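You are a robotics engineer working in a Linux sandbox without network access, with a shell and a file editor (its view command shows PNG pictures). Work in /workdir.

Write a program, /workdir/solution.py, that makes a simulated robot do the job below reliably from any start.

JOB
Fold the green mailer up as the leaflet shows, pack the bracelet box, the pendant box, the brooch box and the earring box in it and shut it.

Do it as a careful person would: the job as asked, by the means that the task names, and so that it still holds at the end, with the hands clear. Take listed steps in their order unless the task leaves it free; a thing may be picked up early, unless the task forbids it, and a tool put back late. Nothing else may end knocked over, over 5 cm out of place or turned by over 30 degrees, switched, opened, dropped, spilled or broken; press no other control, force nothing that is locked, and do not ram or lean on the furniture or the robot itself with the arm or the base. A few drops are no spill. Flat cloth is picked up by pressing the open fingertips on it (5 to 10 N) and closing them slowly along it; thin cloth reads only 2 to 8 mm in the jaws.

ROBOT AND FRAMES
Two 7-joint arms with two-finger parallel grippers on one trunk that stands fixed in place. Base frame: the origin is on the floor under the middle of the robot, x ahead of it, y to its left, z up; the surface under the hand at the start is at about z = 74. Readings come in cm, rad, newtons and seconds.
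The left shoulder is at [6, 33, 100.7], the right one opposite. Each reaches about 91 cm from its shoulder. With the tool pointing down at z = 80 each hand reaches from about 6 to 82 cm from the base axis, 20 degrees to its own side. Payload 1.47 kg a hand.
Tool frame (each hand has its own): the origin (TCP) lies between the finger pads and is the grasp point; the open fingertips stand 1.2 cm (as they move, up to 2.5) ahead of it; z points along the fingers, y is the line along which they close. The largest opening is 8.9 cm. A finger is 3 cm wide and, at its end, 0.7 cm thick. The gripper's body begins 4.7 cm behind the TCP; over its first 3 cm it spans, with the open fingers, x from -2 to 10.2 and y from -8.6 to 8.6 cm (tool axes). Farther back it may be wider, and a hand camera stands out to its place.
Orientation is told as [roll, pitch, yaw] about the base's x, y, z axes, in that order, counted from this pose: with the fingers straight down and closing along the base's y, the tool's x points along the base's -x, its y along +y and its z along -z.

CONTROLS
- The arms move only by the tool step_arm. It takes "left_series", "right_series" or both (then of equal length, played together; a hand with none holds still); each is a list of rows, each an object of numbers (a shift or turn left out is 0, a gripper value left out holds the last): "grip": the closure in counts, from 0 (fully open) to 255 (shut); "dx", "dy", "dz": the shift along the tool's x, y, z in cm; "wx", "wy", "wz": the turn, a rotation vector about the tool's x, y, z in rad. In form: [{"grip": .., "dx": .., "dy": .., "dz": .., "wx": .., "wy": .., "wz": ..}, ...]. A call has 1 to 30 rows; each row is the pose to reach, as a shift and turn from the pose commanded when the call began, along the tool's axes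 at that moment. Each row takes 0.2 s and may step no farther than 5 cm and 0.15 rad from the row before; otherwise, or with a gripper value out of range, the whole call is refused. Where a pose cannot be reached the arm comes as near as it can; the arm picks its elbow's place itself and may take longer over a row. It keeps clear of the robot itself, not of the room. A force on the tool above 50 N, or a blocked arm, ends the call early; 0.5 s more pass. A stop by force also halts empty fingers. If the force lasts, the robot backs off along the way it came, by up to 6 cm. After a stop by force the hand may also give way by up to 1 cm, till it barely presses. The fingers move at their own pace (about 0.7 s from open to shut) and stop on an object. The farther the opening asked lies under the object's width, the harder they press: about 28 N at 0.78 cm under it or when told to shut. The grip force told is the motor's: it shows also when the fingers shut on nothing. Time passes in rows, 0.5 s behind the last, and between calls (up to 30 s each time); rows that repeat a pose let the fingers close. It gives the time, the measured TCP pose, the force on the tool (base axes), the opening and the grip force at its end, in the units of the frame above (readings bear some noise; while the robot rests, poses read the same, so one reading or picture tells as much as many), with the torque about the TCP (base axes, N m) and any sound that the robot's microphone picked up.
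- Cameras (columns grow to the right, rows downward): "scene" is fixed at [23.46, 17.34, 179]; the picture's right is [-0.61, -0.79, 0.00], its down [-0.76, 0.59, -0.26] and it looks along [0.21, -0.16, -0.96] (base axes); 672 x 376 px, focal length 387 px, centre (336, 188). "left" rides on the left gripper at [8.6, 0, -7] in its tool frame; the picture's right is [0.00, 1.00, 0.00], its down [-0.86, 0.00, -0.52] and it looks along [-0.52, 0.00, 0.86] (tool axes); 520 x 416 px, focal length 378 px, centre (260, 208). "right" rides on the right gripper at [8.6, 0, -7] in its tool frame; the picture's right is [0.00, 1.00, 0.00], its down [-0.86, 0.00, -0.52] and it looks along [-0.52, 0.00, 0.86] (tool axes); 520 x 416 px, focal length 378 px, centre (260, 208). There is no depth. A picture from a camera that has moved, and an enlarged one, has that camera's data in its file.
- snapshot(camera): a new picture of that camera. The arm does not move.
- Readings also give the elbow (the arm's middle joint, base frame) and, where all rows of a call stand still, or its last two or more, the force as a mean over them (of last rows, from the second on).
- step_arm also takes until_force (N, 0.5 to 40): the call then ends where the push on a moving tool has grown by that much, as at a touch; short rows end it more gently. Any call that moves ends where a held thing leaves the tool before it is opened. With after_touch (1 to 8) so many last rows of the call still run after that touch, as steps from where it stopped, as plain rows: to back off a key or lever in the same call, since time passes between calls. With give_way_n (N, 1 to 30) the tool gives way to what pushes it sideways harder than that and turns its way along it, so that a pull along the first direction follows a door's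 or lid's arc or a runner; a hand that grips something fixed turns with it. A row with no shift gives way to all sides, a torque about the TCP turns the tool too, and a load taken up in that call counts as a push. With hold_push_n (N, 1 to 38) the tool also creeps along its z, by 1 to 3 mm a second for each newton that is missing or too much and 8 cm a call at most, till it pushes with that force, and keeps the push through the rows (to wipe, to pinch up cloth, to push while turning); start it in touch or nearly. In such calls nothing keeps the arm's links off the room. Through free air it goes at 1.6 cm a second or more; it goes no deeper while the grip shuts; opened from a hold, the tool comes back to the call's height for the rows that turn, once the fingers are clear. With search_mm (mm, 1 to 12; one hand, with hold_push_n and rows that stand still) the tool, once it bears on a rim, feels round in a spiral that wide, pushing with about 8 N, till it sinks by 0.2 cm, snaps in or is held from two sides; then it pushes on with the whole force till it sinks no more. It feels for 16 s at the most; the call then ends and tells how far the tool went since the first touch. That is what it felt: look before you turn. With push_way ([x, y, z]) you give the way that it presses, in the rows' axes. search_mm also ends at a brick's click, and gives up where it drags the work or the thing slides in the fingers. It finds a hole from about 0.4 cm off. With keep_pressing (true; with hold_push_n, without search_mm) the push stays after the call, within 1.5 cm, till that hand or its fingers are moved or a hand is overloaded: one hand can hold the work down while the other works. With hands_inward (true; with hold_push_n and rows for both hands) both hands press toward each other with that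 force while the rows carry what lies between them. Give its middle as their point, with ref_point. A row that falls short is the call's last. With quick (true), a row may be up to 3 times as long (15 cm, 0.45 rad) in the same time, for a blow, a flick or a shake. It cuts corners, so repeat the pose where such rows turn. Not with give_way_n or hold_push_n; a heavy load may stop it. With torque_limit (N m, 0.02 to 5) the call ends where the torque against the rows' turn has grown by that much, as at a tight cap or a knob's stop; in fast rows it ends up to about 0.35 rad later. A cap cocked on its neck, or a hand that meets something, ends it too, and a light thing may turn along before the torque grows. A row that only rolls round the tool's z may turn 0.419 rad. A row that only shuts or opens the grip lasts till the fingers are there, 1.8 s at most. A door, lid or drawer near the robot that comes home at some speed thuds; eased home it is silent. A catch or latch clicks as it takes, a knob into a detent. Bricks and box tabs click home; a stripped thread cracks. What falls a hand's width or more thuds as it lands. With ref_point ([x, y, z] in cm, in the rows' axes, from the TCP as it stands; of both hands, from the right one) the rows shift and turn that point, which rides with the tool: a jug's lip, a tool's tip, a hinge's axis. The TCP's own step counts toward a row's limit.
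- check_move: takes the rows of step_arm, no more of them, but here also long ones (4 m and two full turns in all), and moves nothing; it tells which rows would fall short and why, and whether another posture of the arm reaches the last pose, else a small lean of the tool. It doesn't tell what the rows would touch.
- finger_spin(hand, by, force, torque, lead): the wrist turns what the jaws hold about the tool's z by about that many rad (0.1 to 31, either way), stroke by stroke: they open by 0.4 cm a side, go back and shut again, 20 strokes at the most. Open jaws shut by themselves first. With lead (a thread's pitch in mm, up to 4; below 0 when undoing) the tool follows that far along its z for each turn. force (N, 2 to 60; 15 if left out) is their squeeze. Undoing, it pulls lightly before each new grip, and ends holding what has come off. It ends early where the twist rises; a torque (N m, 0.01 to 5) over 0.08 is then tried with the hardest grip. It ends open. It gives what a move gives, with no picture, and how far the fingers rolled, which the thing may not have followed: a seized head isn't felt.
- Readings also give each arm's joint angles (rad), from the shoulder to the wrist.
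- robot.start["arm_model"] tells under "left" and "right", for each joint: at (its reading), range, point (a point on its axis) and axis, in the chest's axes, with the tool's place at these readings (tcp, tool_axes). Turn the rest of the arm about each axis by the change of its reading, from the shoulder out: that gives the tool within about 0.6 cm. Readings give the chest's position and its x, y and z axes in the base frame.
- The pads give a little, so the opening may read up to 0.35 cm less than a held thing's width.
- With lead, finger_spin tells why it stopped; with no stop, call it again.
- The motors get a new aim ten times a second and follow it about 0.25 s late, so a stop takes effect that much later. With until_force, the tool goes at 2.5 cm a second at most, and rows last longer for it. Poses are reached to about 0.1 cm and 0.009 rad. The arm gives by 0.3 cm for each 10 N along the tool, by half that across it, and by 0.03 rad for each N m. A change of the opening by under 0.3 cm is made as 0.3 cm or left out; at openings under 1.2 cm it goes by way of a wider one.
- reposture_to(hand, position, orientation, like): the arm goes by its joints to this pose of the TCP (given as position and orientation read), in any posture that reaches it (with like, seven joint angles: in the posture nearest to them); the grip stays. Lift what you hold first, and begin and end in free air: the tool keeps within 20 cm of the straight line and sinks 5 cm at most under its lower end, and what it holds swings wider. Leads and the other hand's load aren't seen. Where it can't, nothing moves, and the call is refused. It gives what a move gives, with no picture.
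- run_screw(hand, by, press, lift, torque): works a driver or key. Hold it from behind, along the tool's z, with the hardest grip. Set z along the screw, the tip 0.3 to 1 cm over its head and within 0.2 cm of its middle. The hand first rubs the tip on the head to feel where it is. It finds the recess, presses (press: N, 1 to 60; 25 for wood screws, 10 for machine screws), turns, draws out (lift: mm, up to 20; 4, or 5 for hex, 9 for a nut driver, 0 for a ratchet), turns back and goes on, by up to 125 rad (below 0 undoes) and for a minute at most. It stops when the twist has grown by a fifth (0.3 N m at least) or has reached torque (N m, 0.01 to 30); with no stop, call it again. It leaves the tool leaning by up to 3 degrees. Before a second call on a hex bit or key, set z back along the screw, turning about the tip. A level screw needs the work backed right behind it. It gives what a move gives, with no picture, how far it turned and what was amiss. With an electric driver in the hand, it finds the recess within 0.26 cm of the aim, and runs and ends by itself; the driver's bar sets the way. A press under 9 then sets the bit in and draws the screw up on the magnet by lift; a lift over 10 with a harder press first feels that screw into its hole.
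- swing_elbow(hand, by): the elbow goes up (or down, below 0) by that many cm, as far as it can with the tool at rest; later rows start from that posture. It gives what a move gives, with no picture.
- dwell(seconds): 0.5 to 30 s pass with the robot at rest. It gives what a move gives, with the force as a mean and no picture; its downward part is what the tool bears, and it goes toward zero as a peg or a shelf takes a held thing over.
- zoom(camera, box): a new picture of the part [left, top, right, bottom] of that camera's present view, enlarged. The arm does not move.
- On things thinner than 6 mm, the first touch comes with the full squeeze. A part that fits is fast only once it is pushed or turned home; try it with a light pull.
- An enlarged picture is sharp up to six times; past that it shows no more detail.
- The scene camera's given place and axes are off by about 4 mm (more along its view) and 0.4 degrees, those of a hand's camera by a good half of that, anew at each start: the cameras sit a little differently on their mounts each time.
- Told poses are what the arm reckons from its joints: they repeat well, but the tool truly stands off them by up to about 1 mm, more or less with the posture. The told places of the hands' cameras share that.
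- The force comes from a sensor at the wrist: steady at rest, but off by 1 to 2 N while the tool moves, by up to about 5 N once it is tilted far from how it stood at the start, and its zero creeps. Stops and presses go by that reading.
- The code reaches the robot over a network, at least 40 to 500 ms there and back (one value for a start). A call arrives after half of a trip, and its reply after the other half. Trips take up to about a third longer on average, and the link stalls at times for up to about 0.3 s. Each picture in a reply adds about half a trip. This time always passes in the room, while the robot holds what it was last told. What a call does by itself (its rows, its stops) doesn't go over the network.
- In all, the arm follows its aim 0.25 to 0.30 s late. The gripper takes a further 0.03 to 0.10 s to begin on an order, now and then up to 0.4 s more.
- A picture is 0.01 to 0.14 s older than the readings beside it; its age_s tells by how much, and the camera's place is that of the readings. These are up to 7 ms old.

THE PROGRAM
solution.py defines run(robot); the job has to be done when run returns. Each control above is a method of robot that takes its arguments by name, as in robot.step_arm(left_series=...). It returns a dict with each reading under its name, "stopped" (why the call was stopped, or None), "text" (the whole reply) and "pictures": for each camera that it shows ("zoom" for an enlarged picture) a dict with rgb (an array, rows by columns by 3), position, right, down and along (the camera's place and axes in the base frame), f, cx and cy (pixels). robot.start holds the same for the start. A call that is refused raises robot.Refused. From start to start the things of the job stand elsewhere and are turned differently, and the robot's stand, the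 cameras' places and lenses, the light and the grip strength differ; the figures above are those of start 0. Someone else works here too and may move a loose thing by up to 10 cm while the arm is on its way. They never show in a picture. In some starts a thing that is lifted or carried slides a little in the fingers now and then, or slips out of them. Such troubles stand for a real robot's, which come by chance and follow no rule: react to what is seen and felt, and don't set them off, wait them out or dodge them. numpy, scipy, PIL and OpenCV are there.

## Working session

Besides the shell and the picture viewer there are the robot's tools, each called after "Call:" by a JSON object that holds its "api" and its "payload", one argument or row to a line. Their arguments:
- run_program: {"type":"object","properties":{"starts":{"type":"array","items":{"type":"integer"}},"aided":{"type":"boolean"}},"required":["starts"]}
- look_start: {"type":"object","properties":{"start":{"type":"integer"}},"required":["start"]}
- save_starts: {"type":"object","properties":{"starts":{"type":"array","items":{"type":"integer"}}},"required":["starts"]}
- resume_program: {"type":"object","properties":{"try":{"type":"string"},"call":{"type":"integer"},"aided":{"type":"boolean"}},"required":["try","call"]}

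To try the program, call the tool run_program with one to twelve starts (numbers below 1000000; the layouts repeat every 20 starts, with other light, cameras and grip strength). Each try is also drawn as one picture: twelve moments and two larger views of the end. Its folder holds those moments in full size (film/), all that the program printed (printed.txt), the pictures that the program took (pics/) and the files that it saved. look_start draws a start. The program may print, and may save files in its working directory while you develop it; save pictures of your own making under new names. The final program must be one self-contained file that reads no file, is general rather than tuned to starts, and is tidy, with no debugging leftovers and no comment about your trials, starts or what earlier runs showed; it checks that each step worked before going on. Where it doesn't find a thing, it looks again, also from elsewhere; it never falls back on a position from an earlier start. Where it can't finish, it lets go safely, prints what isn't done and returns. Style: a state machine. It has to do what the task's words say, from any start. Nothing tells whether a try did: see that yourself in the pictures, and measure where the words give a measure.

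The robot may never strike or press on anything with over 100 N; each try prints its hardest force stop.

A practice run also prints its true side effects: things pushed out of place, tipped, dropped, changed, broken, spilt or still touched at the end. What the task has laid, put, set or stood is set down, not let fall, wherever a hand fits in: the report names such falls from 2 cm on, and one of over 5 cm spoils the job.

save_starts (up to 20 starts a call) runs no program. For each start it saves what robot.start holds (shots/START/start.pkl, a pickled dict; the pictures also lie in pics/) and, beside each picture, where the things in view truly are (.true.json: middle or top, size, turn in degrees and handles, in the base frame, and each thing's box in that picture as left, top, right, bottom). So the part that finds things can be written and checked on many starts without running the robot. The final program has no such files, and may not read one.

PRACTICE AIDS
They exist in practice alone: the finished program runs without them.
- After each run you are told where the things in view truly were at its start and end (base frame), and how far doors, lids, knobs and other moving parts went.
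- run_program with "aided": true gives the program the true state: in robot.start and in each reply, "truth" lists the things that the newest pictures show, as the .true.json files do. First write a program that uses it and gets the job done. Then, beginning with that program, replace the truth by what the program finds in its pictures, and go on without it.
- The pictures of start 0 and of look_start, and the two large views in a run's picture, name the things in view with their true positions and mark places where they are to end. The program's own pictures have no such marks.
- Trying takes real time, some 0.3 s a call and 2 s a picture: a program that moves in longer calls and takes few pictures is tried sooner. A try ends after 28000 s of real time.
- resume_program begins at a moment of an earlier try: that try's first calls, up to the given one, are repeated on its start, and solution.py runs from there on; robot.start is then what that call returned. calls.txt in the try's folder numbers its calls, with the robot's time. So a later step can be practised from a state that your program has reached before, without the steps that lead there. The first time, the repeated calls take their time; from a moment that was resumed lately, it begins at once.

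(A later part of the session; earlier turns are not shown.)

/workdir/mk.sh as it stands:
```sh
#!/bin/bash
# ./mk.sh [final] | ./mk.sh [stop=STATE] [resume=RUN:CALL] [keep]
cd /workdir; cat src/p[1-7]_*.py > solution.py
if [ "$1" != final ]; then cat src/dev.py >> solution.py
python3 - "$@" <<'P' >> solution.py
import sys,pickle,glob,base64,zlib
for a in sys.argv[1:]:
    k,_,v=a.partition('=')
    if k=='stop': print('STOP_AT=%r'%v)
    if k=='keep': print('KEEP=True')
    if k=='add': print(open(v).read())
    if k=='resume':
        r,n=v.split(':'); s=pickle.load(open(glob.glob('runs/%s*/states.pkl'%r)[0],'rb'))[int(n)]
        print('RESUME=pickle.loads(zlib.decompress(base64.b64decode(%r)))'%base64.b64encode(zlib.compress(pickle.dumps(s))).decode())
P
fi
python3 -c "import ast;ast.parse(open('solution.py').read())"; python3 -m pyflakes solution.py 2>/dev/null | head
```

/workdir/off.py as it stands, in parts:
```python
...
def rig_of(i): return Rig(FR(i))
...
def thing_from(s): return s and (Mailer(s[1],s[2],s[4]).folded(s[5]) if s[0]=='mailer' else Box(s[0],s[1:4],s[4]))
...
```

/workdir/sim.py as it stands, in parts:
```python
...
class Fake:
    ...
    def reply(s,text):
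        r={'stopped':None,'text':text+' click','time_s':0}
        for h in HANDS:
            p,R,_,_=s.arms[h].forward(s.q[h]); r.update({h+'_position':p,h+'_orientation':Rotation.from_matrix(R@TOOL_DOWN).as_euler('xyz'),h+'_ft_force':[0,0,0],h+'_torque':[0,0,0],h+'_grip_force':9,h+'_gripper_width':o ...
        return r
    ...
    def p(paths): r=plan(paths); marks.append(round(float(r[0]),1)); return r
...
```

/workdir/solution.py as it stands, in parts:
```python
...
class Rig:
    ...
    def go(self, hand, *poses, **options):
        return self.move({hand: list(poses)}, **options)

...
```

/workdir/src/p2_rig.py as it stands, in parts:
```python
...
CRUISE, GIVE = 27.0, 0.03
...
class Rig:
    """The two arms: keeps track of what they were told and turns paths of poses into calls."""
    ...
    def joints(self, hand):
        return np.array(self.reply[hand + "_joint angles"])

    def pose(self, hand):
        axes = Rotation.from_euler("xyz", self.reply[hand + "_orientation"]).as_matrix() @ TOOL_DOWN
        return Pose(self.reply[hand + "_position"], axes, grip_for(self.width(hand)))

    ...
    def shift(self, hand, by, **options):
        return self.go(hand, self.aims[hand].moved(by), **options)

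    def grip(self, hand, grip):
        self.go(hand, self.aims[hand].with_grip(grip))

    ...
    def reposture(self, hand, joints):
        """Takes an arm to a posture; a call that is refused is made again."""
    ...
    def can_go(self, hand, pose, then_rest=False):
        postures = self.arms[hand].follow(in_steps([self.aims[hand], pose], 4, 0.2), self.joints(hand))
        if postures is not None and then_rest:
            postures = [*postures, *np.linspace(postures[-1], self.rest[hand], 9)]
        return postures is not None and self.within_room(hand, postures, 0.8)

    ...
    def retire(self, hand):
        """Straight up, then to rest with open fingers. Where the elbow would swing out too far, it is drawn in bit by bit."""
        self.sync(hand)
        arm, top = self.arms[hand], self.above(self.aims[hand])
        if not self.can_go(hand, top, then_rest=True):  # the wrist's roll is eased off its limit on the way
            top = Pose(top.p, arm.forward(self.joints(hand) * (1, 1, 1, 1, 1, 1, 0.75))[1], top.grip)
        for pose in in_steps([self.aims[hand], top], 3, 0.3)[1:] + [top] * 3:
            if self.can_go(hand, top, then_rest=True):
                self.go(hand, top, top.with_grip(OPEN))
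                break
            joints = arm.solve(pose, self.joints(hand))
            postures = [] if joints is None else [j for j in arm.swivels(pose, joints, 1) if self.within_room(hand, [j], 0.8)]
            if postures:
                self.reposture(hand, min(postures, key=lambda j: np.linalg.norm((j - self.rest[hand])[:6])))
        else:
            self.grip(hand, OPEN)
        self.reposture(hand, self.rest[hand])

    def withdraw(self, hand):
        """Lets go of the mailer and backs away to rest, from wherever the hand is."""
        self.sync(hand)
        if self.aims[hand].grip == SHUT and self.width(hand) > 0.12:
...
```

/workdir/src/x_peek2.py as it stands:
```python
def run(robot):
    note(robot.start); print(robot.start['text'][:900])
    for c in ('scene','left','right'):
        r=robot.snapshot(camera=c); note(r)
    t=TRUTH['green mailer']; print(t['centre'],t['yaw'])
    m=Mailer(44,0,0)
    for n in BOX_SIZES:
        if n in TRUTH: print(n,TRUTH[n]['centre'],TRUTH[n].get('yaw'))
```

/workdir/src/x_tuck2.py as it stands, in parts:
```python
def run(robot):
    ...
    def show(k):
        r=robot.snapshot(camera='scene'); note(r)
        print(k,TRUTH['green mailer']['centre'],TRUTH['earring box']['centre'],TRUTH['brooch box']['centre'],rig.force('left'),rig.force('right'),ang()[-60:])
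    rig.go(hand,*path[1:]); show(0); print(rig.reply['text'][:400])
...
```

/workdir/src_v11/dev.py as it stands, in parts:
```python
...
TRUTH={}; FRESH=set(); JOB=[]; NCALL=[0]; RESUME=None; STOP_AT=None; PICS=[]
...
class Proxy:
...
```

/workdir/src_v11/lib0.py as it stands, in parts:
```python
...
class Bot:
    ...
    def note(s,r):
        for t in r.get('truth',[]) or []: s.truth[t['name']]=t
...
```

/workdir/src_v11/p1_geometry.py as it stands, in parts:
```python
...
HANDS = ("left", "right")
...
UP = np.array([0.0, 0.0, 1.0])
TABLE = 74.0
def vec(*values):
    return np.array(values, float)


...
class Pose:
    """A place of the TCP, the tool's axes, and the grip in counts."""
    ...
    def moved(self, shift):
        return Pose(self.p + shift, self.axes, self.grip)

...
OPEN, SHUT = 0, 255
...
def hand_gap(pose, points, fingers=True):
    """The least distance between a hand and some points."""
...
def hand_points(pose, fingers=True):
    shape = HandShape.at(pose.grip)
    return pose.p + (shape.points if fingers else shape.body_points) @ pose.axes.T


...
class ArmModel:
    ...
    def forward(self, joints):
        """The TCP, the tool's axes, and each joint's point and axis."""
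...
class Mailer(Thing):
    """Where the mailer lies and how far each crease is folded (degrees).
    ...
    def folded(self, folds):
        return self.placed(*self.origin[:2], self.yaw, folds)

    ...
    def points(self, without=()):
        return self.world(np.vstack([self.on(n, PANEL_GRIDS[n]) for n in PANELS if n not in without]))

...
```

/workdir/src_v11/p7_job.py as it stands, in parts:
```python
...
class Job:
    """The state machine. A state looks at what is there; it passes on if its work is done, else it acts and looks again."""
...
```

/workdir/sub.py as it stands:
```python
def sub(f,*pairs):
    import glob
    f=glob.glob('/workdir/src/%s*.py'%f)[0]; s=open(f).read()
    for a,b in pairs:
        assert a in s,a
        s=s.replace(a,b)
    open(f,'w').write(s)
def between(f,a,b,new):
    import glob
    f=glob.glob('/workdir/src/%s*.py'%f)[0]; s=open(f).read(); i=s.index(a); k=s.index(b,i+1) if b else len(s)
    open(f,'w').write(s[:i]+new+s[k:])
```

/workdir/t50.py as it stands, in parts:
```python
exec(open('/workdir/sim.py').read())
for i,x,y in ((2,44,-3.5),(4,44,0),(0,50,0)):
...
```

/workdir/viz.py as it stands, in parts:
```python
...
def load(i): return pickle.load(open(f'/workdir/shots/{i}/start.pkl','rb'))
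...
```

```bash
cd /workdir && cat > t40.py <<'E'
exec(open('/workdir/off.py').read())
rig=rig_of(13); arm=rig.arms['right']
m=Mailer(44.8,-0.1,0).folded({'front':90,'back':90,**{(p,s):90 for p in('outer','top','inner','front ear','back ear') for s in (1,-1)}})
P=m.points(); print('top',P[:,2].max())
q=vec(-0.803, 0.265, 1.604, 1.901, -0.278, 1.269, -2.246)
for t in np.linspace(0,1,21):
    j=q+(rig.rest['right']-q)*t; p,R,_,_=arm.forward(j); pose=Pose(p,R,0)
    print('%.2f'%t,p,'tilt %.0f'%math.degrees(math.acos(-R[2,2])),'low %.1f'%hand_points(pose)[:,2].min(),'gap %.2f'%hand_gap(pose,P))
E
python3 t40.py; sed -n '330,460p' src/p1_geometry.py
```

```text
top 96.37
0.00 [ 43.3   -3.26 100.96] tilt 0 low 99.7 gap 4.00
0.05 [43.52 -4.53 99.56] tilt 3 low 98.1 gap 4.00
0.10 [43.72 -5.89 98.39] tilt 5 low 96.7 gap 3.06
0.15 [43.92 -7.31 97.47] tilt 7 low 95.6 gap 2.07
0.20 [44.11 -8.77 96.77] tilt 9 low 94.8 gap 1.26
0.25 [ 44.28 -10.26  96.3 ] tilt 10 low 94.3 gap 0.90
0.30 [ 44.42 -11.76  96.03] tilt 11 low 94.1 gap 1.78
0.35 [ 44.54 -13.25  95.95] tilt 12 low 94.2 gap 3.96
0.40 [ 44.62 -14.73  96.04] tilt 13 low 94.5 gap 3.50
0.45 [ 44.67 -16.18  96.28] tilt 13 low 94.5 gap 3.63
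0.50 [ 44.67 -17.6   96.66] tilt 14 low 94.6 gap 4.00
0.55 [ 44.63 -18.97  97.14] tilt 13 low 94.9 gap 4.00
0.60 [ 44.53 -20.3   97.71] tilt 13 low 95.4 gap 4.00
0.65 [ 44.38 -21.58  98.35] tilt 12 low 96.0 gap 4.00
0.70 [ 44.18 -22.8   99.04] tilt 11 low 96.8 gap 4.00
0.75 [ 43.93 -23.97  99.75] tilt 10 low 97.6 gap 4.00
0.80 [ 43.62 -25.09 100.46] tilt 9 low 98.5 gap 4.00
0.85 [ 43.27 -26.16 101.16] tilt 7 low 99.4 gap 4.00
0.90 [ 42.88 -27.16 101.82] tilt 5 low 100.2 gap 4.00
0.95 [ 42.46 -28.11 102.44] tilt 2 low 101.1 gap 4.00
1.00 [ 42. -29. 103.] tilt 0 low 101.8 gap 4.00
    panels = {
        "base": (None, (WALL_X, 0), (0, 1), mirrored([(-WALL_X, WALL_Y), (WALL_X, WALL_Y)])),
        "front": ("base", (-WALL_X, 0), (0, 1), mirrored(notch + [(-11.57, 9.55), (-WALL_X, 9.55)])),
        "back": ("base", (WALL_X, 0), (0, -1), mirrored([(WALL_X, 9.55), (11.54, 9.55)])),
        "lid": ("back", (11.54, 0), (0, -1), mirrored([(11.54, 8.77), (22.5, 8.77)])),
        "tuck": ("lid", (22.5, 0), (0, -1), mirrored(tuck)),
    }
    for s in (1, -1):
        for name, parent, crease, outline in (
                ("front ear", "front", 9.49, [(-x, y) for x, y in ear]),
                ("back ear", "back", 9.49, ear),
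                ("wing", "lid", 8.72, wing),
                ("outer", "base", WALL_Y, [(-5.8, WALL_Y), (-5.8, 15.73), (5.8, 15.73), (5.8, WALL_Y)]),
                ("top", ("outer", s), 15.73, [(-5.35, 15.73), (-5.35, 16.4), (5.35, 16.4), (5.35, 15.73)]),
                ("inner", ("top", s), 16.4, [(-5.33, 16.4), (-5.07, 22.1), (5.07, 22.1), (5.33, 16.4)])):
            panels[name, s] = (parent, (0, s * crease), (s, 0), [(x, s * y) for x, y in outline])
    return panels


PANELS = blank_panels()
EARS = [(ear, side) for side in (1, -1) for ear in ("front ear", "back ear")]


def panel_grid(outline, pitch=0.9):
    """Points all over a flat panel, its rim included."""
    rim = np.array(outline, float)
    points = [a + (b - a) * t for a, b in zip(rim, np.roll(rim, -1, 0))
              for t in np.arange(0, 1, pitch / max(np.linalg.norm(b - a), pitch))]
    contour = rim.astype(np.float32)
    points += [(x, y) for x in np.arange(rim[:, 0].min(), rim[:, 0].max(), 1.3 * pitch)
               for y in np.arange(rim[:, 1].min(), rim[:, 1].max(), 1.3 * pitch)
               if cv2.pointPolygonTest(contour, (x, y), True) > 0.3]
    return np.column_stack([np.array(points), np.zeros(len(points))])


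PANEL_GRIDS = {name: panel_grid(panel[3]) for name, panel in PANELS.items()}


class Thing:
    """Something that lies level, with a frame of its own."""

    def __init__(self, name, origin, yaw, folds):
        self.name, self.origin, self.yaw, self.axes, self.folds = name, vec(*origin), yaw, rot_z(yaw), folds

    def placed(self, x, y, yaw, folds=()):
        other = copy.copy(self)
        Thing.__init__(other, self.name, (x, y, self.origin[2]), yaw, {**self.folds, **dict(folds)})
        return other

    def shifted(self, x, y):
        return self.placed(*self.world((x, y, 0))[:2], self.yaw)

    def towards(self, other, part):
        x, y, _ = self.origin + (other.origin - self.origin) * part
        return self.placed(x, y, self.yaw + (other.yaw - self.yaw) * part)

    def world(self, local):
        return self.origin + np.asarray(local, float) @ self.axes.T

    def local(self, world):
        return (np.asarray(world, float) - self.origin) @ self.axes

    def block(self, size, height):
        """The top and the sides of a block that stands on the origin."""
        low, high = (self.world([(*size / 2 * corner, z) for corner in ((1, 1), (-1, 1), (-1, -1), (1, -1))]) for z in (0, height))
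        return [(rim, np.zeros(3)) for rim in (high, *[np.array([low[i - 1], low[i], high[i], high[i - 1]]) for i in range(4)])]

    def pose(self, place, turn, grip, feature=None):
        """The hand, turned from straight down, with a point of it (its tip) at a place in this frame."""
        axes = self.axes @ turn @ TOOL_DOWN
        return Pose(self.world(place) - axes @ (pad_edge(grip, 0) if feature is None else feature), axes, grip)


class Mailer(Thing):
    """Where the mailer lies and how far each crease is folded (degrees).

    Its own frame: x from the base's middle toward the lid, y to the left, z up from the table.
    """

    height = CARD

    def __init__(self, x, y, yaw):
        super().__init__("mailer", (x, y, TABLE), yaw, dict.fromkeys(PANELS, 0.0))

    def folded(self, folds):
        return self.placed(*self.origin[:2], self.yaw, folds)

    def placing(self, name):
        """Turn and shift that take a panel's flat coordinates (z from mid-card) to the mailer's frame."""
        parent, point, axis, _ = PANELS[name]
        turn, shift = self.placing(parent) if parent else (np.eye(3), UP * CARD / 2)
        own, point = turn_about((*axis, 0), math.radians(self.folds[name])), vec(*point, 0)
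        return turn @ own, shift + turn @ (point - own @ point)

    def on(self, name, flat):
        turn, shift = self.placing(name)
        return np.asarray(flat, float) @ turn.T + shift

    def points(self, without=()):
        return self.world(np.vstack([self.on(n, PANEL_GRIDS[n]) for n in PANELS if n not in without]))

    def sheets(self):
        """The rim of each panel, with half its thickness as a vector."""
        sheets = []
        for name, (_, _, _, outline) in PANELS.items():
            turn, shift = self.placing(name)
            rim = self.world(np.array(outline) @ turn[:, :2].T + shift)
            sheets.append((rim, self.axes @ turn[:, 2] * CARD / 2))
        return sheets


BOX_SIZES = {"bracelet box": (11.0, 4.0), "pendant box": (6.2, 4.4), "brooch box": (5.2, 4.2), "earring box": (4.4, 4.4)}


class Box(Thing):
    """A jewellery box; its origin is the middle of its underside and its x runs along its length."""

    height, stands = 1.7, False

    def __init__(self, name, origin=(0, 0, TABLE), yaw=0.0):
        super().__init__(name, origin, yaw, {})
        self.size = vec(*BOX_SIZES[name])

    def on_edge(self, edge):
        """The box as it stands on a long (0) or a short (1) edge."""
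        other = copy.copy(self)
        other.size, other.height, other.stands = vec(self.size[edge], self.height), self.size[1 - edge], True
        return other

    def sheets(self):
        return self.block(self.size, self.height)
```

```bash
cd /workdir
cat > t41.py <<'E'
exec(open('/workdir/off.py').read())
import sys,os
rig=rig_of(13)
for d in sorted(sum((glob.glob('runs/%s*'%a) for a in sys.argv[1:]),[])):
    if not os.path.exists(d+'/texts.txt'): continue
    S=pickle.load(open(d+'/states.pkl','rb'))
    T=re.split(r'^# (\d+) (\w+) ',open(d+'/texts.txt').read(),flags=re.M)
    last={}; out=[]
    for n,name,t in zip(T[1::3],T[2::3],T[3::3]):
        n=int(n); q={h:np.array(eval(re.search(h+r'_joint angles: (\[.*\])',t).group(1))) for h in HANDS if h+'_joint' in t}
        ks=[k for k in S if k<n]
        if name=='reposture_to' and last and ks:
            s=S[max(ks)]; m=thing_from(s['mailer'])
            h=max(HANDS,key=lambda h:np.abs(q[h]-last[h]).max())
            if m:
                P=m.points(); poses=[Pose(*rig.arms[h].forward(j)[:2],0) for j in np.linspace(last[h],q[h],25)]
                gap=min(hand_gap(p,P) for p in poses); low=min(hand_points(p)[:,2].min() for p in poses)
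                if gap<3.5 or low<96: out.append('%d %s %s %s gap %.1f low %.1f'%(n,s['state'],h[0],'rest' if np.abs(q[h]-rig.rest[h]).max()<.1 else 'come',gap,low))
        if q: last=q
    print(d); print('  '+'\n  '.join(out))
E
python3 t41.py 091
```

```text
runs/091_start10
  53 break_in l come gap 4.0 low 95.8
  76 break_in l rest gap 4.0 low 95.8
  158 ears l come gap 4.0 low 96.0
  181 ears r come gap 4.0 low 95.9
  228 left_wall l come gap 3.0 low 97.3
  405 lid_flaps r come gap 3.8 low 94.2
  414 lid_flaps r rest gap 4.0 low 95.1
  432 lid_flaps r come gap 4.0 low 95.3
  438 lid_flaps r rest gap 4.0 low 94.7
  456 lid_flaps l come gap 4.0 low 95.2
  462 lid_flaps l rest gap 4.0 low 94.8
runs/091_start119
  88 break_in r come gap 4.0 low 95.7
  111 break_in r rest gap 4.0 low 95.6
  195 ears l come gap 4.0 low 96.0
  205 ears l rest gap 4.0 low 95.9
  218 ears r come gap 4.0 low 95.9
  228 ears r rest gap 4.0 low 96.0
  265 left_wall l come gap 3.1 low 97.5
  424 lid_flaps r come gap 3.8 low 94.2
  433 lid_flaps r rest gap 4.0 low 95.1
  451 lid_flaps r come gap 4.0 low 95.2
  457 lid_flaps r rest gap 4.0 low 94.9
  475 lid_flaps l come gap 4.0 low 95.1
  481 lid_flaps l rest gap 4.0 low 94.8
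runs/091_start2
  140 ears l rest gap 4.0 low 96.0
  153 ears r come gap 4.0 low 96.0
  163 ears r rest gap 4.0 low 96.0
  200 left_wall l come gap 2.6 low 97.3
  376 lid_flaps r come gap 3.4 low 94.3
  385 lid_flaps r rest gap 4.0 low 95.0
  403 lid_flaps r come gap 4.0 low 95.3
  409 lid_flaps r rest gap 4.0 low 94.7
  427 lid_flaps l come gap 4.0 low 95.2
  433 lid_flaps l rest gap 4.0 low 94.7
runs/091_start3
  100 break_in l come gap 4.0 low 78.6
  101 break_in l come gap 4.0 low 81.3
  188 ears l rest gap 4.0 low 96.0
  248 left_wall l come gap 3.2 low 97.3
  420 lid_flaps r come gap 3.3 low 94.3
  429 lid_flaps r rest gap 4.0 low 95.1
  447 lid_flaps r come gap 4.0 low 95.3
  453 lid_flaps r rest gap 4.0 low 94.7
  471 lid_flaps l come gap 4.0 low 95.3
  477 lid_flaps l rest gap 4.0 low 94.7
runs/091_start4
  176 ears l come gap 4.0 low 96.0
  199 ears r come gap 4.0 low 95.9
  209 ears r rest gap 4.0 low 96.0
  246 left_wall l come gap 2.6 low 97.4
  423 lid_flaps r come gap 3.5 low 94.2
  432 lid_flaps r rest gap 4.0 low 95.1
  450 lid_flaps r come gap 4.0 low 95.3
  456 lid_flaps r rest gap 4.0 low 94.9
  474 lid_flaps l come gap 4.0 low 95.3
  480 lid_flaps l rest gap 4.0 low 94.9
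runs/091_start5
  164 ears l come gap 4.0 low 95.9
  187 ears r come gap 4.0 low 96.0
  197 ears r rest gap 4.0 low 95.8
  234 left_wall l come gap 2.2 low 97.3
  411 lid_flaps r come gap 3.6 low 94.2
  420 lid_flaps r rest gap 4.0 low 95.0
  438 lid_flaps r come gap 4.0 low 95.3
  444 lid_flaps r rest gap 4.0 low 94.8
  462 lid_flaps l come gap 4.0 low 95.2
  468 lid_flaps l rest gap 4.0 low 94.8
runs/091_start7
  164 ears l come gap 4.0 low 95.9
  174 ears l rest gap 4.0 low 96.0
  187 ears r come gap 4.0 low 96.0
  234 left_wall l come gap 1.6 low 97.3
  372 pack r rest gap 3.0 low 98.8
  411 lid_flaps r come gap 3.7 low 94.3
  420 lid_flaps r rest gap 4.0 low 95.0
  438 lid_flaps r come gap 4.0 low 95.2
  444 lid_flaps r rest gap 4.0 low 94.8
  462 lid_flaps l come gap 4.0 low 95.2
  468 lid_flaps l rest gap 4.0 low 94.9
runs/091_start8
  89 break_in r rest gap 4.0 low 95.8
  93 break_in l come gap 4.0 low 95.0
  116 break_in l rest gap 4.0 low 94.9
  186 ears l come gap 4.0 low 96.0
  209 ears r come gap 4.0 low 96.0
  450 lid_flaps r come gap 3.8 low 94.3
  459 lid_flaps r rest gap 4.0 low 95.1
  477 lid_flaps r come gap 4.0 low 95.2
  483 lid_flaps r rest gap 4.0 low 94.8
  501 lid_flaps l come gap 4.0 low 95.3
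  507 lid_flaps l rest gap 4.0 low 94.9
```

```bash
cd /workdir && cat > src/x_sag.py <<'E'
def run(robot):
    note(robot.start); j=Job(Proxy(robot)); j.robot=j.rig.robot; JOB.append(j); rig=j.rig
    def show(k):
        r=robot.snapshot(camera='scene'); note(r)
        print(k,TRUTH['green mailer']['centre'],TRUTH['green mailer']['yaw'],TRUTH['brooch box']['centre'],rig.pose('right').p,rig.reply['time_s'])
    q=rig.joints('right'); show('start')
    rig.shift('right',UP*6); hi=rig.joints('right')
    rig.reposture('right',rig.rest['right']); show('high')
    rig.reposture('right',hi); rig.shift('right',UP*-6); show('back'); print(q,rig.joints('right'))
    rig.reposture('right',rig.rest['right']); print([l for l in rig.reply['text'].split('\n') if not l.startswith(('left','right','chest'))]); show('low')
E
./mk.sh resume=091_start10:391 add=src/x_sag.py
```

```text
(no output)
```

Call:
{"api": "resume_program", "payload": {
  "try": "115_start153",
  "call": 353,
  "aided": true
}}

```text
start 153: the program ran to its end; ended at 741 s after 9 calls; force stops 0; side effects: none; picture: runs/125_start153/film.png
truly, at the start (base frame, cm): green mailer middle [43.3, -3.0, 74.1], turned -85.0 degrees; bracelet box middle [55.6, 29.5, 74.8], turned 41.0 degrees; green mailer inside top [43.7, -3.0, 74.3], turned -85.0 degrees; pendant box middle [77.2, -25.9, 74.8], turned 49.0 degrees; brooch box middle [50.8, -37.5, 74.8], turned -171.0 degrees; earring box middle [34.5, 28.8, 74.8], turned -2.0 degrees; green mailer left inner wall middle [41.5, 16.2, 74.1], turned to 0.0 degrees (shut 90.0, open 0.0); green mailer left wall top middle [41.8, 13.0, 74.1], turned to 0.0 degrees (shut 90.0, open 0.0); green mailer left outer wall middle [42.1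, 9.7, 74.1], turned to -0.0 degrees (shut 90.0, open 0.0); green mailer right inner wall middle [45.1, -22.2, 74.1], turned to 0.0 degrees (shut 90.0, open 0.0); green mailer right wall top middle [44.8, -19.0, 74.1], turned to 0.0 degrees (shut 90.0, open 0.0); green mailer left back ear middle [50.6, 9.7, 74.1], turned to 0.0 degrees (shut 90.0, open 0.0); green mailer right outer wall middle [44.5, -15.7, 74.1], turned to -0.0 degrees (shut 90.0, open 0.0); green mailer right front ear middle [36.0, -15.7, 74.1], turned to -0.0 degrees (shut 90.0, open 0.0); green mailer left front ear middle [33.8, 8.1, 74.1], turned to -0.0 degrees (shut 90.0, open 0.0); green mailer right back ear middle [52.9, -14.1, 74.1], turned to 0.0 degrees (shut 90.0, open 0.0)
truly, at the end (base frame, cm): green mailer middle [44.8, -0.1, 74.1], turned -90.0 degrees; bracelet box middle [43.6, 0.0, 75.1], turned 90.0 degrees; green mailer inside top [45.2, -0.1, 74.3], turned -90.0 degrees; pendant box middle [48.0, -0.1, 75.1], turned 90.0 degrees; brooch box middle [43.3, -3.2, 76.8], turned -90.0 degrees; earring box middle [40.0, 31.9, 74.8], turned -2.0 degrees; green mailer right lid wing middle [50.4, -10.9, 85.6], turned to 0.1 degrees (shut 90.0, open 0.0); green mailer left lid wing middle [50.5, 10.8, 85.6], turned to -1.4 degrees (shut 90.0, open 0.0); green mailer right wall top middle [44.7, -9.6, 80.0], turned to 93.3 degrees (shut 90.0, open 0.0); green mailer left wall top middle [44.8, 9.5, 80.0], turned to 92.3 degrees (shut 90.0, open 0.0); green mailer tuck flap middle [50.4, -0.1, 93.6], turned to 1.0 degrees (shut 90.0, open 0.0); green mailer right outer wall middle [44.7, -9.9, 77.1], turned to 89.5 degrees (shut 90.0, open 0.0); green mailer left outer wall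 middle [44.8, 9.8, 77.1], turned to 89.5 degrees (shut 90.0, open 0.0); green mailer left front ear middle [41.6, 9.5, 77.0], turned to 89.5 degrees (shut 90.0, open 0.0); green mailer right front ear middle [41.6, -9.6, 77.0], turned to 89.5 degrees (shut 90.0, open 0.0); green mailer right inner wall middle [44.7, -9.2, 77.1], turned to 86.0 degrees (shut 90.0, open 0.0)
truly, parts that move: green mailer left inner wall turns from 90 (shut) to 0 (open) degrees: 0 at the start, 0 to 87 on the way, 87 at the end; green mailer left wall top turns from 90 (shut) to 0 (open) degrees: 0 at the start, 0 to 92.3 on the way, 92.3 at the end; green mailer left outer wall turns from 90 (shut) to 0 (open) degrees: -0 at the start, -0 to 89.5 on the way, 89.5 at the end; green mailer right inner wall turns from 90 (shut) to 0 (open) degrees: 0 at the start, 0 to 86 on the way, 86 at the end; green mailer right wall top turns from 90 (shut) to 0 (open) degrees: 0 at the start, 0 to 93.3 on the way, 93.3 at the end; green mailer left back ear turns from 90 (shut) to 0 (open) degrees: 0 at the start, 0 to 0 on the way, 0 at the end; green mailer right outer wall turns from 90 (shut) to 0 (open) degrees: -0 at the start, -0 to 89.5 on the way, 89.5 at the end; green mailer right front ear turns from 90 (shut) to 0 (open) degrees: -0 at the start, -0 to 89.5 on the way, 89.5 at the end
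start [44.8, -0.1, 74.1] -90.0 [43.3, -3.2, 76.8] [ 43.32  -3.25 100.99] 723.4
high [44.8, -0.1, 74.1] -90.0 [43.3, -3.2, 76.8] [ 42.06 -29.05 103.03] 730.0
back [44.8, -0.1, 74.1] -90.0 [43.3, -3.2, 76.8] [ 43.18  -3.28 100.91] 736.1
[-0.8   0.27  1.6   1.9  -0.28  1.27 -2.25] [-0.81  0.31  1.63  1.9  -0.33  1.28 -2.2 ]
['time_s: 741.3']
low [44.8, -0.1, 74.1] -90.0 [43.3, -3.2, 76.8] [ 42.04 -29.05 103.06] 741.3
```

```bash
cd /workdir && python3 - <<'E'
s=open('src/x_sag.py').read().split('\n')
open('src/x_sag2.py','w').write('\n'.join(s[:5]+s[9:]))
E
cat src/x_sag2.py; ./mk.sh resume=091_start10:391 add=src/x_sag2.py
```

```text
def run(robot):
    note(robot.start); j=Job(Proxy(robot)); j.robot=j.rig.robot; JOB.append(j); rig=j.rig
    def show(k):
        r=robot.snapshot(camera='scene'); note(r)
        print(k,TRUTH['green mailer']['centre'],TRUTH['green mailer']['yaw'],TRUTH['brooch box']['centre'],rig.pose('right').p,rig.reply['time_s'])
    rig.reposture('right',rig.rest['right']); print([l for l in rig.reply['text'].split('\n') if not l.startswith(('left','right','chest'))]); show('low')
```

Call:
{"api": "resume_program", "payload": {
  "try": "115_start153",
  "call": 353,
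  "aided": true
}}

```text
start 153: the program ran to its end; ended at 729 s after 2 calls; force stops 0; side effects: none; picture: runs/126_start153/film.png
truly, at the start (base frame, cm): green mailer middle [43.3, -3.0, 74.1], turned -85.0 degrees; bracelet box middle [55.6, 29.5, 74.8], turned 41.0 degrees; green mailer inside top [43.7, -3.0, 74.3], turned -85.0 degrees; pendant box middle [77.2, -25.9, 74.8], turned 49.0 degrees; brooch box middle [50.8, -37.5, 74.8], turned -171.0 degrees; earring box middle [34.5, 28.8, 74.8], turned -2.0 degrees; green mailer left inner wall middle [41.5, 16.2, 74.1], turned to 0.0 degrees (shut 90.0, open 0.0); green mailer left wall top middle [41.8, 13.0, 74.1], turned to 0.0 degrees (shut 90.0, open 0.0); green mailer left outer wall middle [42.1, 9.7, 74.1], turned to -0.0 degrees (shut 90.0, open 0.0); green mailer right inner wall middle [45.1, -22.2, 74.1], turned to 0.0 degrees (shut 90.0, open 0.0); green mailer right wall top middle [44.8, -19.0, 74.1], turned to 0.0 degrees (shut 90.0, open 0.0); green mailer left back ear middle [50.6, 9.7, 74.1], turned to 0.0 degrees (shut 90.0, open 0.0); green mailer right outer wall middle [44.5, -15.7, 74.1], turned to -0.0 degrees (shut 90.0, open 0.0); green mailer right front ear middle [36.0, -15.7, 74.1], turned to -0.0 degrees (shut 90.0, open 0.0); green mailer left front ear middle [33.8, 8.1, 74.1], turned to -0.0 degrees (shut 90.0, open 0.0); green mailer right back ear middle [52.9, -14.1, 74.1], turned to 0.0 degrees (shut 90.0, open 0.0)
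truly, at the end (base frame, cm): green mailer middle [44.8, -0.1, 74.1], turned -90.0 degrees; bracelet box middle [43.6, 0.0, 75.1], turned 90.0 degrees; green mailer inside top [45.2, -0.1, 74.3], turned -90.0 degrees; pendant box middle [48.0, -0.1, 75.1], turned 90.0 degrees; brooch box middle [43.3, -3.2, 76.8], turned -90.0 degrees; earring box middle [40.0, 31.9, 74.8], turned -2.0 degrees; green mailer right lid wing middle [50.4, -10.9, 85.6], turned to 0.1 degrees (shut 90.0, open 0.0); green mailer left lid wing middle [50.5, 10.8, 85.6], turned to -1.4 degrees (shut 90.0, open 0.0); green mailer right wall top middle [44.7, -9.6, 80.0], turned to 93.3 degrees (shut 90.0, open 0.0); green mailer left wall top middle [44.8, 9.5, 80.0], turned to 92.3 degrees (shut 90.0, open 0.0); green mailer tuck flap middle [50.4, -0.1, 93.6], turned to 1.0 degrees (shut 90.0, open 0.0); green mailer right outer wall middle [44.7, -9.9, 77.1], turned to 89.5 degrees (shut 90.0, open 0.0); green mailer left outer wall middle [44.8, 9.8, 77.1], turned to 89.5 degrees (shut 90.0, open 0.0); green mailer right front ear middle [41.6, -9.6, 77.0], turned to 89.5 degrees (shut 90.0, open 0.0); green mailer left front ear middle [41.6, 9.5, 77.0], turned to 89.5 degrees (shut 90.0, open 0.0); green mailer right inner wall middle [44.7, -9.2, 77.1], turned to 86.0 degrees (shut 90.0, open 0.0)
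truly, parts that move: green mailer left inner wall turns from 90 (shut) to 0 (open) degrees: 0 at the start, 0 to 87 on the way, 87 at the end; green mailer left wall top turns from 90 (shut) to 0 (open) degrees: 0 at the start, 0 to 92.3 on the way, 92.3 at the end; green mailer left outer wall turns from 90 (shut) to 0 (open) degrees: -0 at the start, -0 to 89.5 on the way, 89.5 at the end; green mailer right inner wall turns from 90 (shut) to 0 (open) degrees: 0 at the start, 0 to 86 on the way, 86 at the end; green mailer right wall top turns from 90 (shut) to 0 (open) degrees: 0 at the start, 0 to 93.3 on the way, 93.3 at the end; green mailer left back ear turns from 90 (shut) to 0 (open) degrees: 0 at the start, 0 to 0 on the way, 0 at the end; green mailer right outer wall turns from 90 (shut) to 0 (open) degrees: -0 at the start, -0 to 89.5 on the way, 89.5 at the end; green mailer right front ear turns from 90 (shut) to 0 (open) degrees: -0 at the start, -0 to 89.5 on the way, 89.5 at the end
['time_s: 728.6']
low [44.8, -0.1, 74.1] -90.0 [43.3, -3.2, 76.8] [ 41.99 -29.07 103.04] 728.6
```

```bash
cd /workdir && sed -i 's/; print(robot.start\[.text.\]\[:900\])/; print([l for l in robot.start["text"].split("\\n") if not l.startswith(("left","right","chest"))])/' src/x_peek2.py && ./mk.sh add=src/x_peek2.py
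```

```text
(no output)
```

Call:
{"api": "resume_program", "payload": {
  "try": "115_start153",
  "call": 354,
  "aided": true
}}

```text
start 153: the program ran to its end; ended at 729 s after 3 calls; force stops 0; side effects: none; picture: runs/127_start153/film.png
truly, at the start (base frame, cm): green mailer middle [43.3, -3.0, 74.1], turned -85.0 degrees; bracelet box middle [55.6, 29.5, 74.8], turned 41.0 degrees; green mailer inside top [43.7, -3.0, 74.3], turned -85.0 degrees; pendant box middle [77.2, -25.9, 74.8], turned 49.0 degrees; brooch box middle [50.8, -37.5, 74.8], turned -171.0 degrees; earring box middle [34.5, 28.8, 74.8], turned -2.0 degrees; green mailer left inner wall middle [41.5, 16.2, 74.1], turned to 0.0 degrees (shut 90.0, open 0.0); green mailer left wall top middle [41.8, 13.0, 74.1], turned to 0.0 degrees (shut 90.0, open 0.0); green mailer left outer wall middle [42.1, 9.7, 74.1], turned to -0.0 degrees (shut 90.0, open 0.0); green mailer right inner wall middle [45.1, -22.2, 74.1], turned to 0.0 degrees (shut 90.0, open 0.0); green mailer right wall top middle [44.8, -19.0, 74.1], turned to 0.0 degrees (shut 90.0, open 0.0); green mailer left back ear middle [50.6, 9.7, 74.1], turned to 0.0 degrees (shut 90.0, open 0.0); green mailer right outer wall middle [44.5, -15.7, 74.1], turned to -0.0 degrees (shut 90.0, open 0.0); green mailer right front ear middle [36.0, -15.7, 74.1], turned to -0.0 degrees (shut 90.0, open 0.0); green mailer left front ear middle [33.8, 8.1, 74.1], turned to -0.0 degrees (shut 90.0, open 0.0); green mailer right back ear middle [52.9, -14.1, 74.1], turned to 0.0 degrees (shut 90.0, open 0.0)
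truly, at the end (base frame, cm): green mailer middle [44.8, -0.1, 74.1], turned -90.0 degrees; bracelet box middle [43.6, 0.0, 75.1], turned 90.0 degrees; green mailer inside top [45.2, -0.1, 74.3], turned -90.0 degrees; pendant box middle [48.0, -0.1, 75.1], turned 90.0 degrees; brooch box middle [43.3, -3.2, 76.8], turned -90.0 degrees; earring box middle [40.0, 31.9, 74.8], turned -2.0 degrees; green mailer right lid wing middle [50.4, -10.9, 85.6], turned to 0.1 degrees (shut 90.0, open 0.0); green mailer left lid wing middle [50.5, 10.8, 85.6], turned to -1.4 degrees (shut 90.0, open 0.0); green mailer right wall top middle [44.7, -9.6, 80.0], turned to 93.3 degrees (shut 90.0, open 0.0); green mailer left wall top middle [44.8, 9.5, 80.0], turned to 92.3 degrees (shut 90.0, open 0.0); green mailer tuck flap middle [50.4, -0.1, 93.6], turned to 1.0 degrees (shut 90.0, open 0.0); green mailer right outer wall middle [44.7, -9.9, 77.1], turned to 89.5 degrees (shut 90.0, open 0.0); green mailer left outer wall middle [44.8, 9.8, 77.1], turned to 89.5 degrees (shut 90.0, open 0.0); green mailer right front ear middle [41.6, -9.6, 77.0], turned to 89.5 degrees (shut 90.0, open 0.0); green mailer left front ear middle [41.6, 9.5, 77.0], turned to 89.5 degrees (shut 90.0, open 0.0); green mailer right inner wall middle [44.7, -9.2, 77.1], turned to 86.0 degrees (shut 90.0, open 0.0)
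truly, parts that move: green mailer left inner wall turns from 90 (shut) to 0 (open) degrees: 0 at the start, 0 to 87 on the way, 87 at the end; green mailer left wall top turns from 90 (shut) to 0 (open) degrees: 0 at the start, 0 to 92.3 on the way, 92.3 at the end; green mailer left outer wall turns from 90 (shut) to 0 (open) degrees: -0 at the start, -0 to 89.5 on the way, 89.5 at the end; green mailer right inner wall turns from 90 (shut) to 0 (open) degrees: 0 at the start, 0 to 86 on the way, 86 at the end; green mailer right wall top turns from 90 (shut) to 0 (open) degrees: 0 at the start, 0 to 93.3 on the way, 93.3 at the end; green mailer left back ear turns from 90 (shut) to 0 (open) degrees: 0 at the start, 0 to 0 on the way, 0 at the end; green mailer right outer wall turns from 90 (shut) to 0 (open) degrees: -0 at the start, -0 to 89.5 on the way, 89.5 at the end; green mailer right front ear turns from 90 (shut) to 0 (open) degrees: -0 at the start, -0 to 89.5 on the way, 89.5 at the end
['time_s: 728.6']
[44.8, -0.1, 74.1] -90.0
bracelet box [43.6, 0.0, 75.1] 90.0
pendant box [48.0, -0.1, 75.1] 90.0
brooch box [43.3, -3.2, 76.8] -90.0
earring box [40.0, 31.9, 74.8] -2.0
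```

```bash
cd /workdir && ./mk.sh final
cat > t42.py <<'E'
exec(open('/workdir/off.py').read())
import sys,os
rig=rig_of(13); D=collections.defaultdict(list)
for d in sorted(sum((glob.glob('runs/%s*'%a) for a in sys.argv[1:]),[])):
    if not os.path.exists(d+'/texts.txt') or not os.path.exists(d+'/states.pkl'): continue
    S=pickle.load(open(d+'/states.pkl','rb'))
    T=re.split(r'^# (\d+) (\w+) ',open(d+'/texts.txt').read(),flags=re.M)
    last={}
    for n,name,t in zip(T[1::3],T[2::3],T[3::3]):
        n=int(n); q={h:np.array(eval(re.search(h+r'_joint angles: (\[.*\])',t).group(1))) for h in HANDS if h+'_joint' in t}
        ks=[k for k in S if k<n]
        if name=='reposture_to' and last and ks:
            s=S[max(ks)]
            h=max(HANDS,key=lambda h:np.abs(q[h]-last[h]).max())
            sag=101-min(rig.arms[h].forward(j)[0][2] for j in np.linspace(last[h],q[h],9))
            D['rest' if np.abs(q[h]-rig.rest[h]).max()<.1 else 'come',s['state'],h[0]].append(sag)
        if q: last=q
for k in sorted(D):
    v=np.array(D[k])
    if v.max()>1.2: print(*k,len(v),'>1.5:',(v>1.5).sum(),'>2.5:',(v>2.5).sum(),'top',np.sort(v)[::-1][:4])
E
python3 t42.py 091 079 076
```

```text
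come break_in l 28 >1.5: 9 >2.5: 4 top [18.63 18.54 15.97  2.54]
come break_in r 28 >1.5: 2 >2.5: 0 top [2.11 1.68 1.4  1.1 ]
come left_wall l 24 >1.5: 2 >2.5: 0 top [1.84 1.55 1.45 1.03]
come pack r 68 >1.5: 0 >2.5: 0 top [1.44 0.95 0.91 0.09]
rest break_in l 25 >1.5: 2 >2.5: 0 top [2.3  2.3  1.25 1.22]
rest break_in r 28 >1.5: 1 >2.5: 0 top [1.72 1.45 1.25 1.21]
rest lid_flaps l 69 >1.5: 23 >2.5: 0 top [1.93 1.88 1.86 1.86]
rest lid_flaps r 161 >1.5: 44 >2.5: 0 top [2.03 2.02 1.99 1.99]
rest pack r 68 >1.5: 1 >2.5: 1 top [5.95 0.67 0.67 0.09]
```

```bash
cd /workdir && cat > ed.py <<'E'
exec(open('sub.py').read())
sub('p2',('''            self.grip(hand, OPEN)
        self.reposture(hand, self.rest[hand])
''','''            self.grip(hand, OPEN)
        sag = TABLE + CRUISE - min(arm.forward(joints)[0][2] for joints in np.linspace(self.joints(hand), self.rest[hand], 9))
        if sag > 2.5 and self.can_go(hand, self.aims[hand].moved(UP * sag), then_rest=True):
            self.shift(hand, UP * sag)  # else the move by the joints would dip below the top of the open lid
        self.reposture(hand, self.rest[hand])
'''))
E
python3 ed.py; diff -r src_v11 src | grep -v "^Only"
cat > t43.py <<'E'
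exec(open('/workdir/sim.py').read())
r=Fake(13); rig=Rig(r)
r.q['left']=rig.rest['left']; r.q['right']=vec(-0.469, 0.44, 1.215, 2.147, -0.534, 0.906, -2.072)
r.aim={h:Pose(*r.arms[h].forward(r.q[h])[:2],0) for h in HANDS}; rig.reply=r.reply('')
m=Mailer(44.8,-0.1,0).folded({'front':90,'back':90}); P=m.points(); G=[]
w=r.watch
def watch(): 
    w(); p=Pose(*r.arms['right'].forward(r.q['right'])[:2],0); G.append((p.p[1],p.p[2],hand_points(p)[:,2].min(),hand_gap(p,P)))
r.watch=watch
rig.retire('right'); print(np.array(G).T)
E
python3 t43.py
```

```text
diff -r src_v11/p2_rig.py src/p2_rig.py
236a237,239
>         sag = TABLE + CRUISE - min(arm.forward(joints)[0][2] for joints in np.linspace(self.joints(hand), self.rest[hand], 9))
>         if sag > 2.5 and self.can_go(hand, self.aims[hand].moved(UP * sag), then_rest=True):
>             self.shift(hand, UP * sag)  # else the move by the joints would dip below the top of the open lid
[[ -3.21  -3.21  -3.21  -3.21  -3.21  -3.21  -3.21  -3.21  -5.24  -7.59 -10.14 -12.8  -15.47 -18.08 -20.59 -22.97 -25.17 -27.19 -29.  ]
 [ 89.65  93.43  97.22 101.   101.   103.48 105.96 105.96 103.11 101.03  99.69  99.01  98.91  99.25  99.91 100.74 101.61 102.4  103.  ]
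 [ 88.44  92.22  96.01  99.79  99.79 102.27 104.75 104.75 101.52  99.14  97.73  97.3   97.1   97.06  97.61  98.63  99.7  100.87 101.79]
 [  2.01   4.     4.     4.     4.     4.     4.     4.     4.     3.36   2.34   4.     4.     4.     4.     4.     4.     4.     4.  ]]
```

```bash
cd /workdir && cat > ed.py <<'E'
exec(open('sub.py').read())
sub('p2',('''        if sag > 2.5 and self.can_go(hand, self.aims[hand].moved(UP * sag), then_rest=True):
            self.shift(hand, UP * sag)  # else the move by the joints would dip below the top of the open lid
''','''        higher = self.aims[hand].moved(UP * 1.5 * sag)
        if sag > 2.5 and self.can_go(hand, higher, then_rest=True):
            self.go(hand, higher)  # else the move by the joints would dip below the top of the open lid
'''))
E
python3 ed.py; python3 t43.py; ./mk.sh final; rm -rf src_v12; cp -r src src_v12; diff solution.py runs/115_start151/solution.py
```

```text
[[ -3.21  -3.21  -3.21  -3.21  -3.21  -3.21  -3.21  -3.21  -5.06  -7.27  -9.74 -12.35 -15.02 -17.67 -20.25 -22.71 -25.01 -27.12 -29.  ]
 [ 89.65  93.43  97.22 101.   101.   104.72 108.44 108.44 105.49 103.27 101.74 100.86 100.53 100.63 101.03 101.59 102.19 102.69 103.  ]
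 [ 88.44  92.22  96.01  99.79  99.79 103.51 107.23 107.23 103.91 101.4   99.82  99.19  98.72  98.45  98.75  99.5  100.3  101.17 101.79]
 [  2.01   4.     4.     4.     4.     4.     4.     4.     4.     4.     3.91   4.     4.     4.     4.     4.     4.     4.     4.  ]]
697,700d696
<         sag = TABLE + CRUISE - min(arm.forward(joints)[0][2] for joints in np.linspace(self.joints(hand), self.rest[hand], 9))
<         higher = self.aims[hand].moved(UP * 1.5 * sag)
<         if sag > 2.5 and self.can_go(hand, higher, then_rest=True):
<             self.go(hand, higher)  # else the move by the joints would dip below the top of the open lid
```

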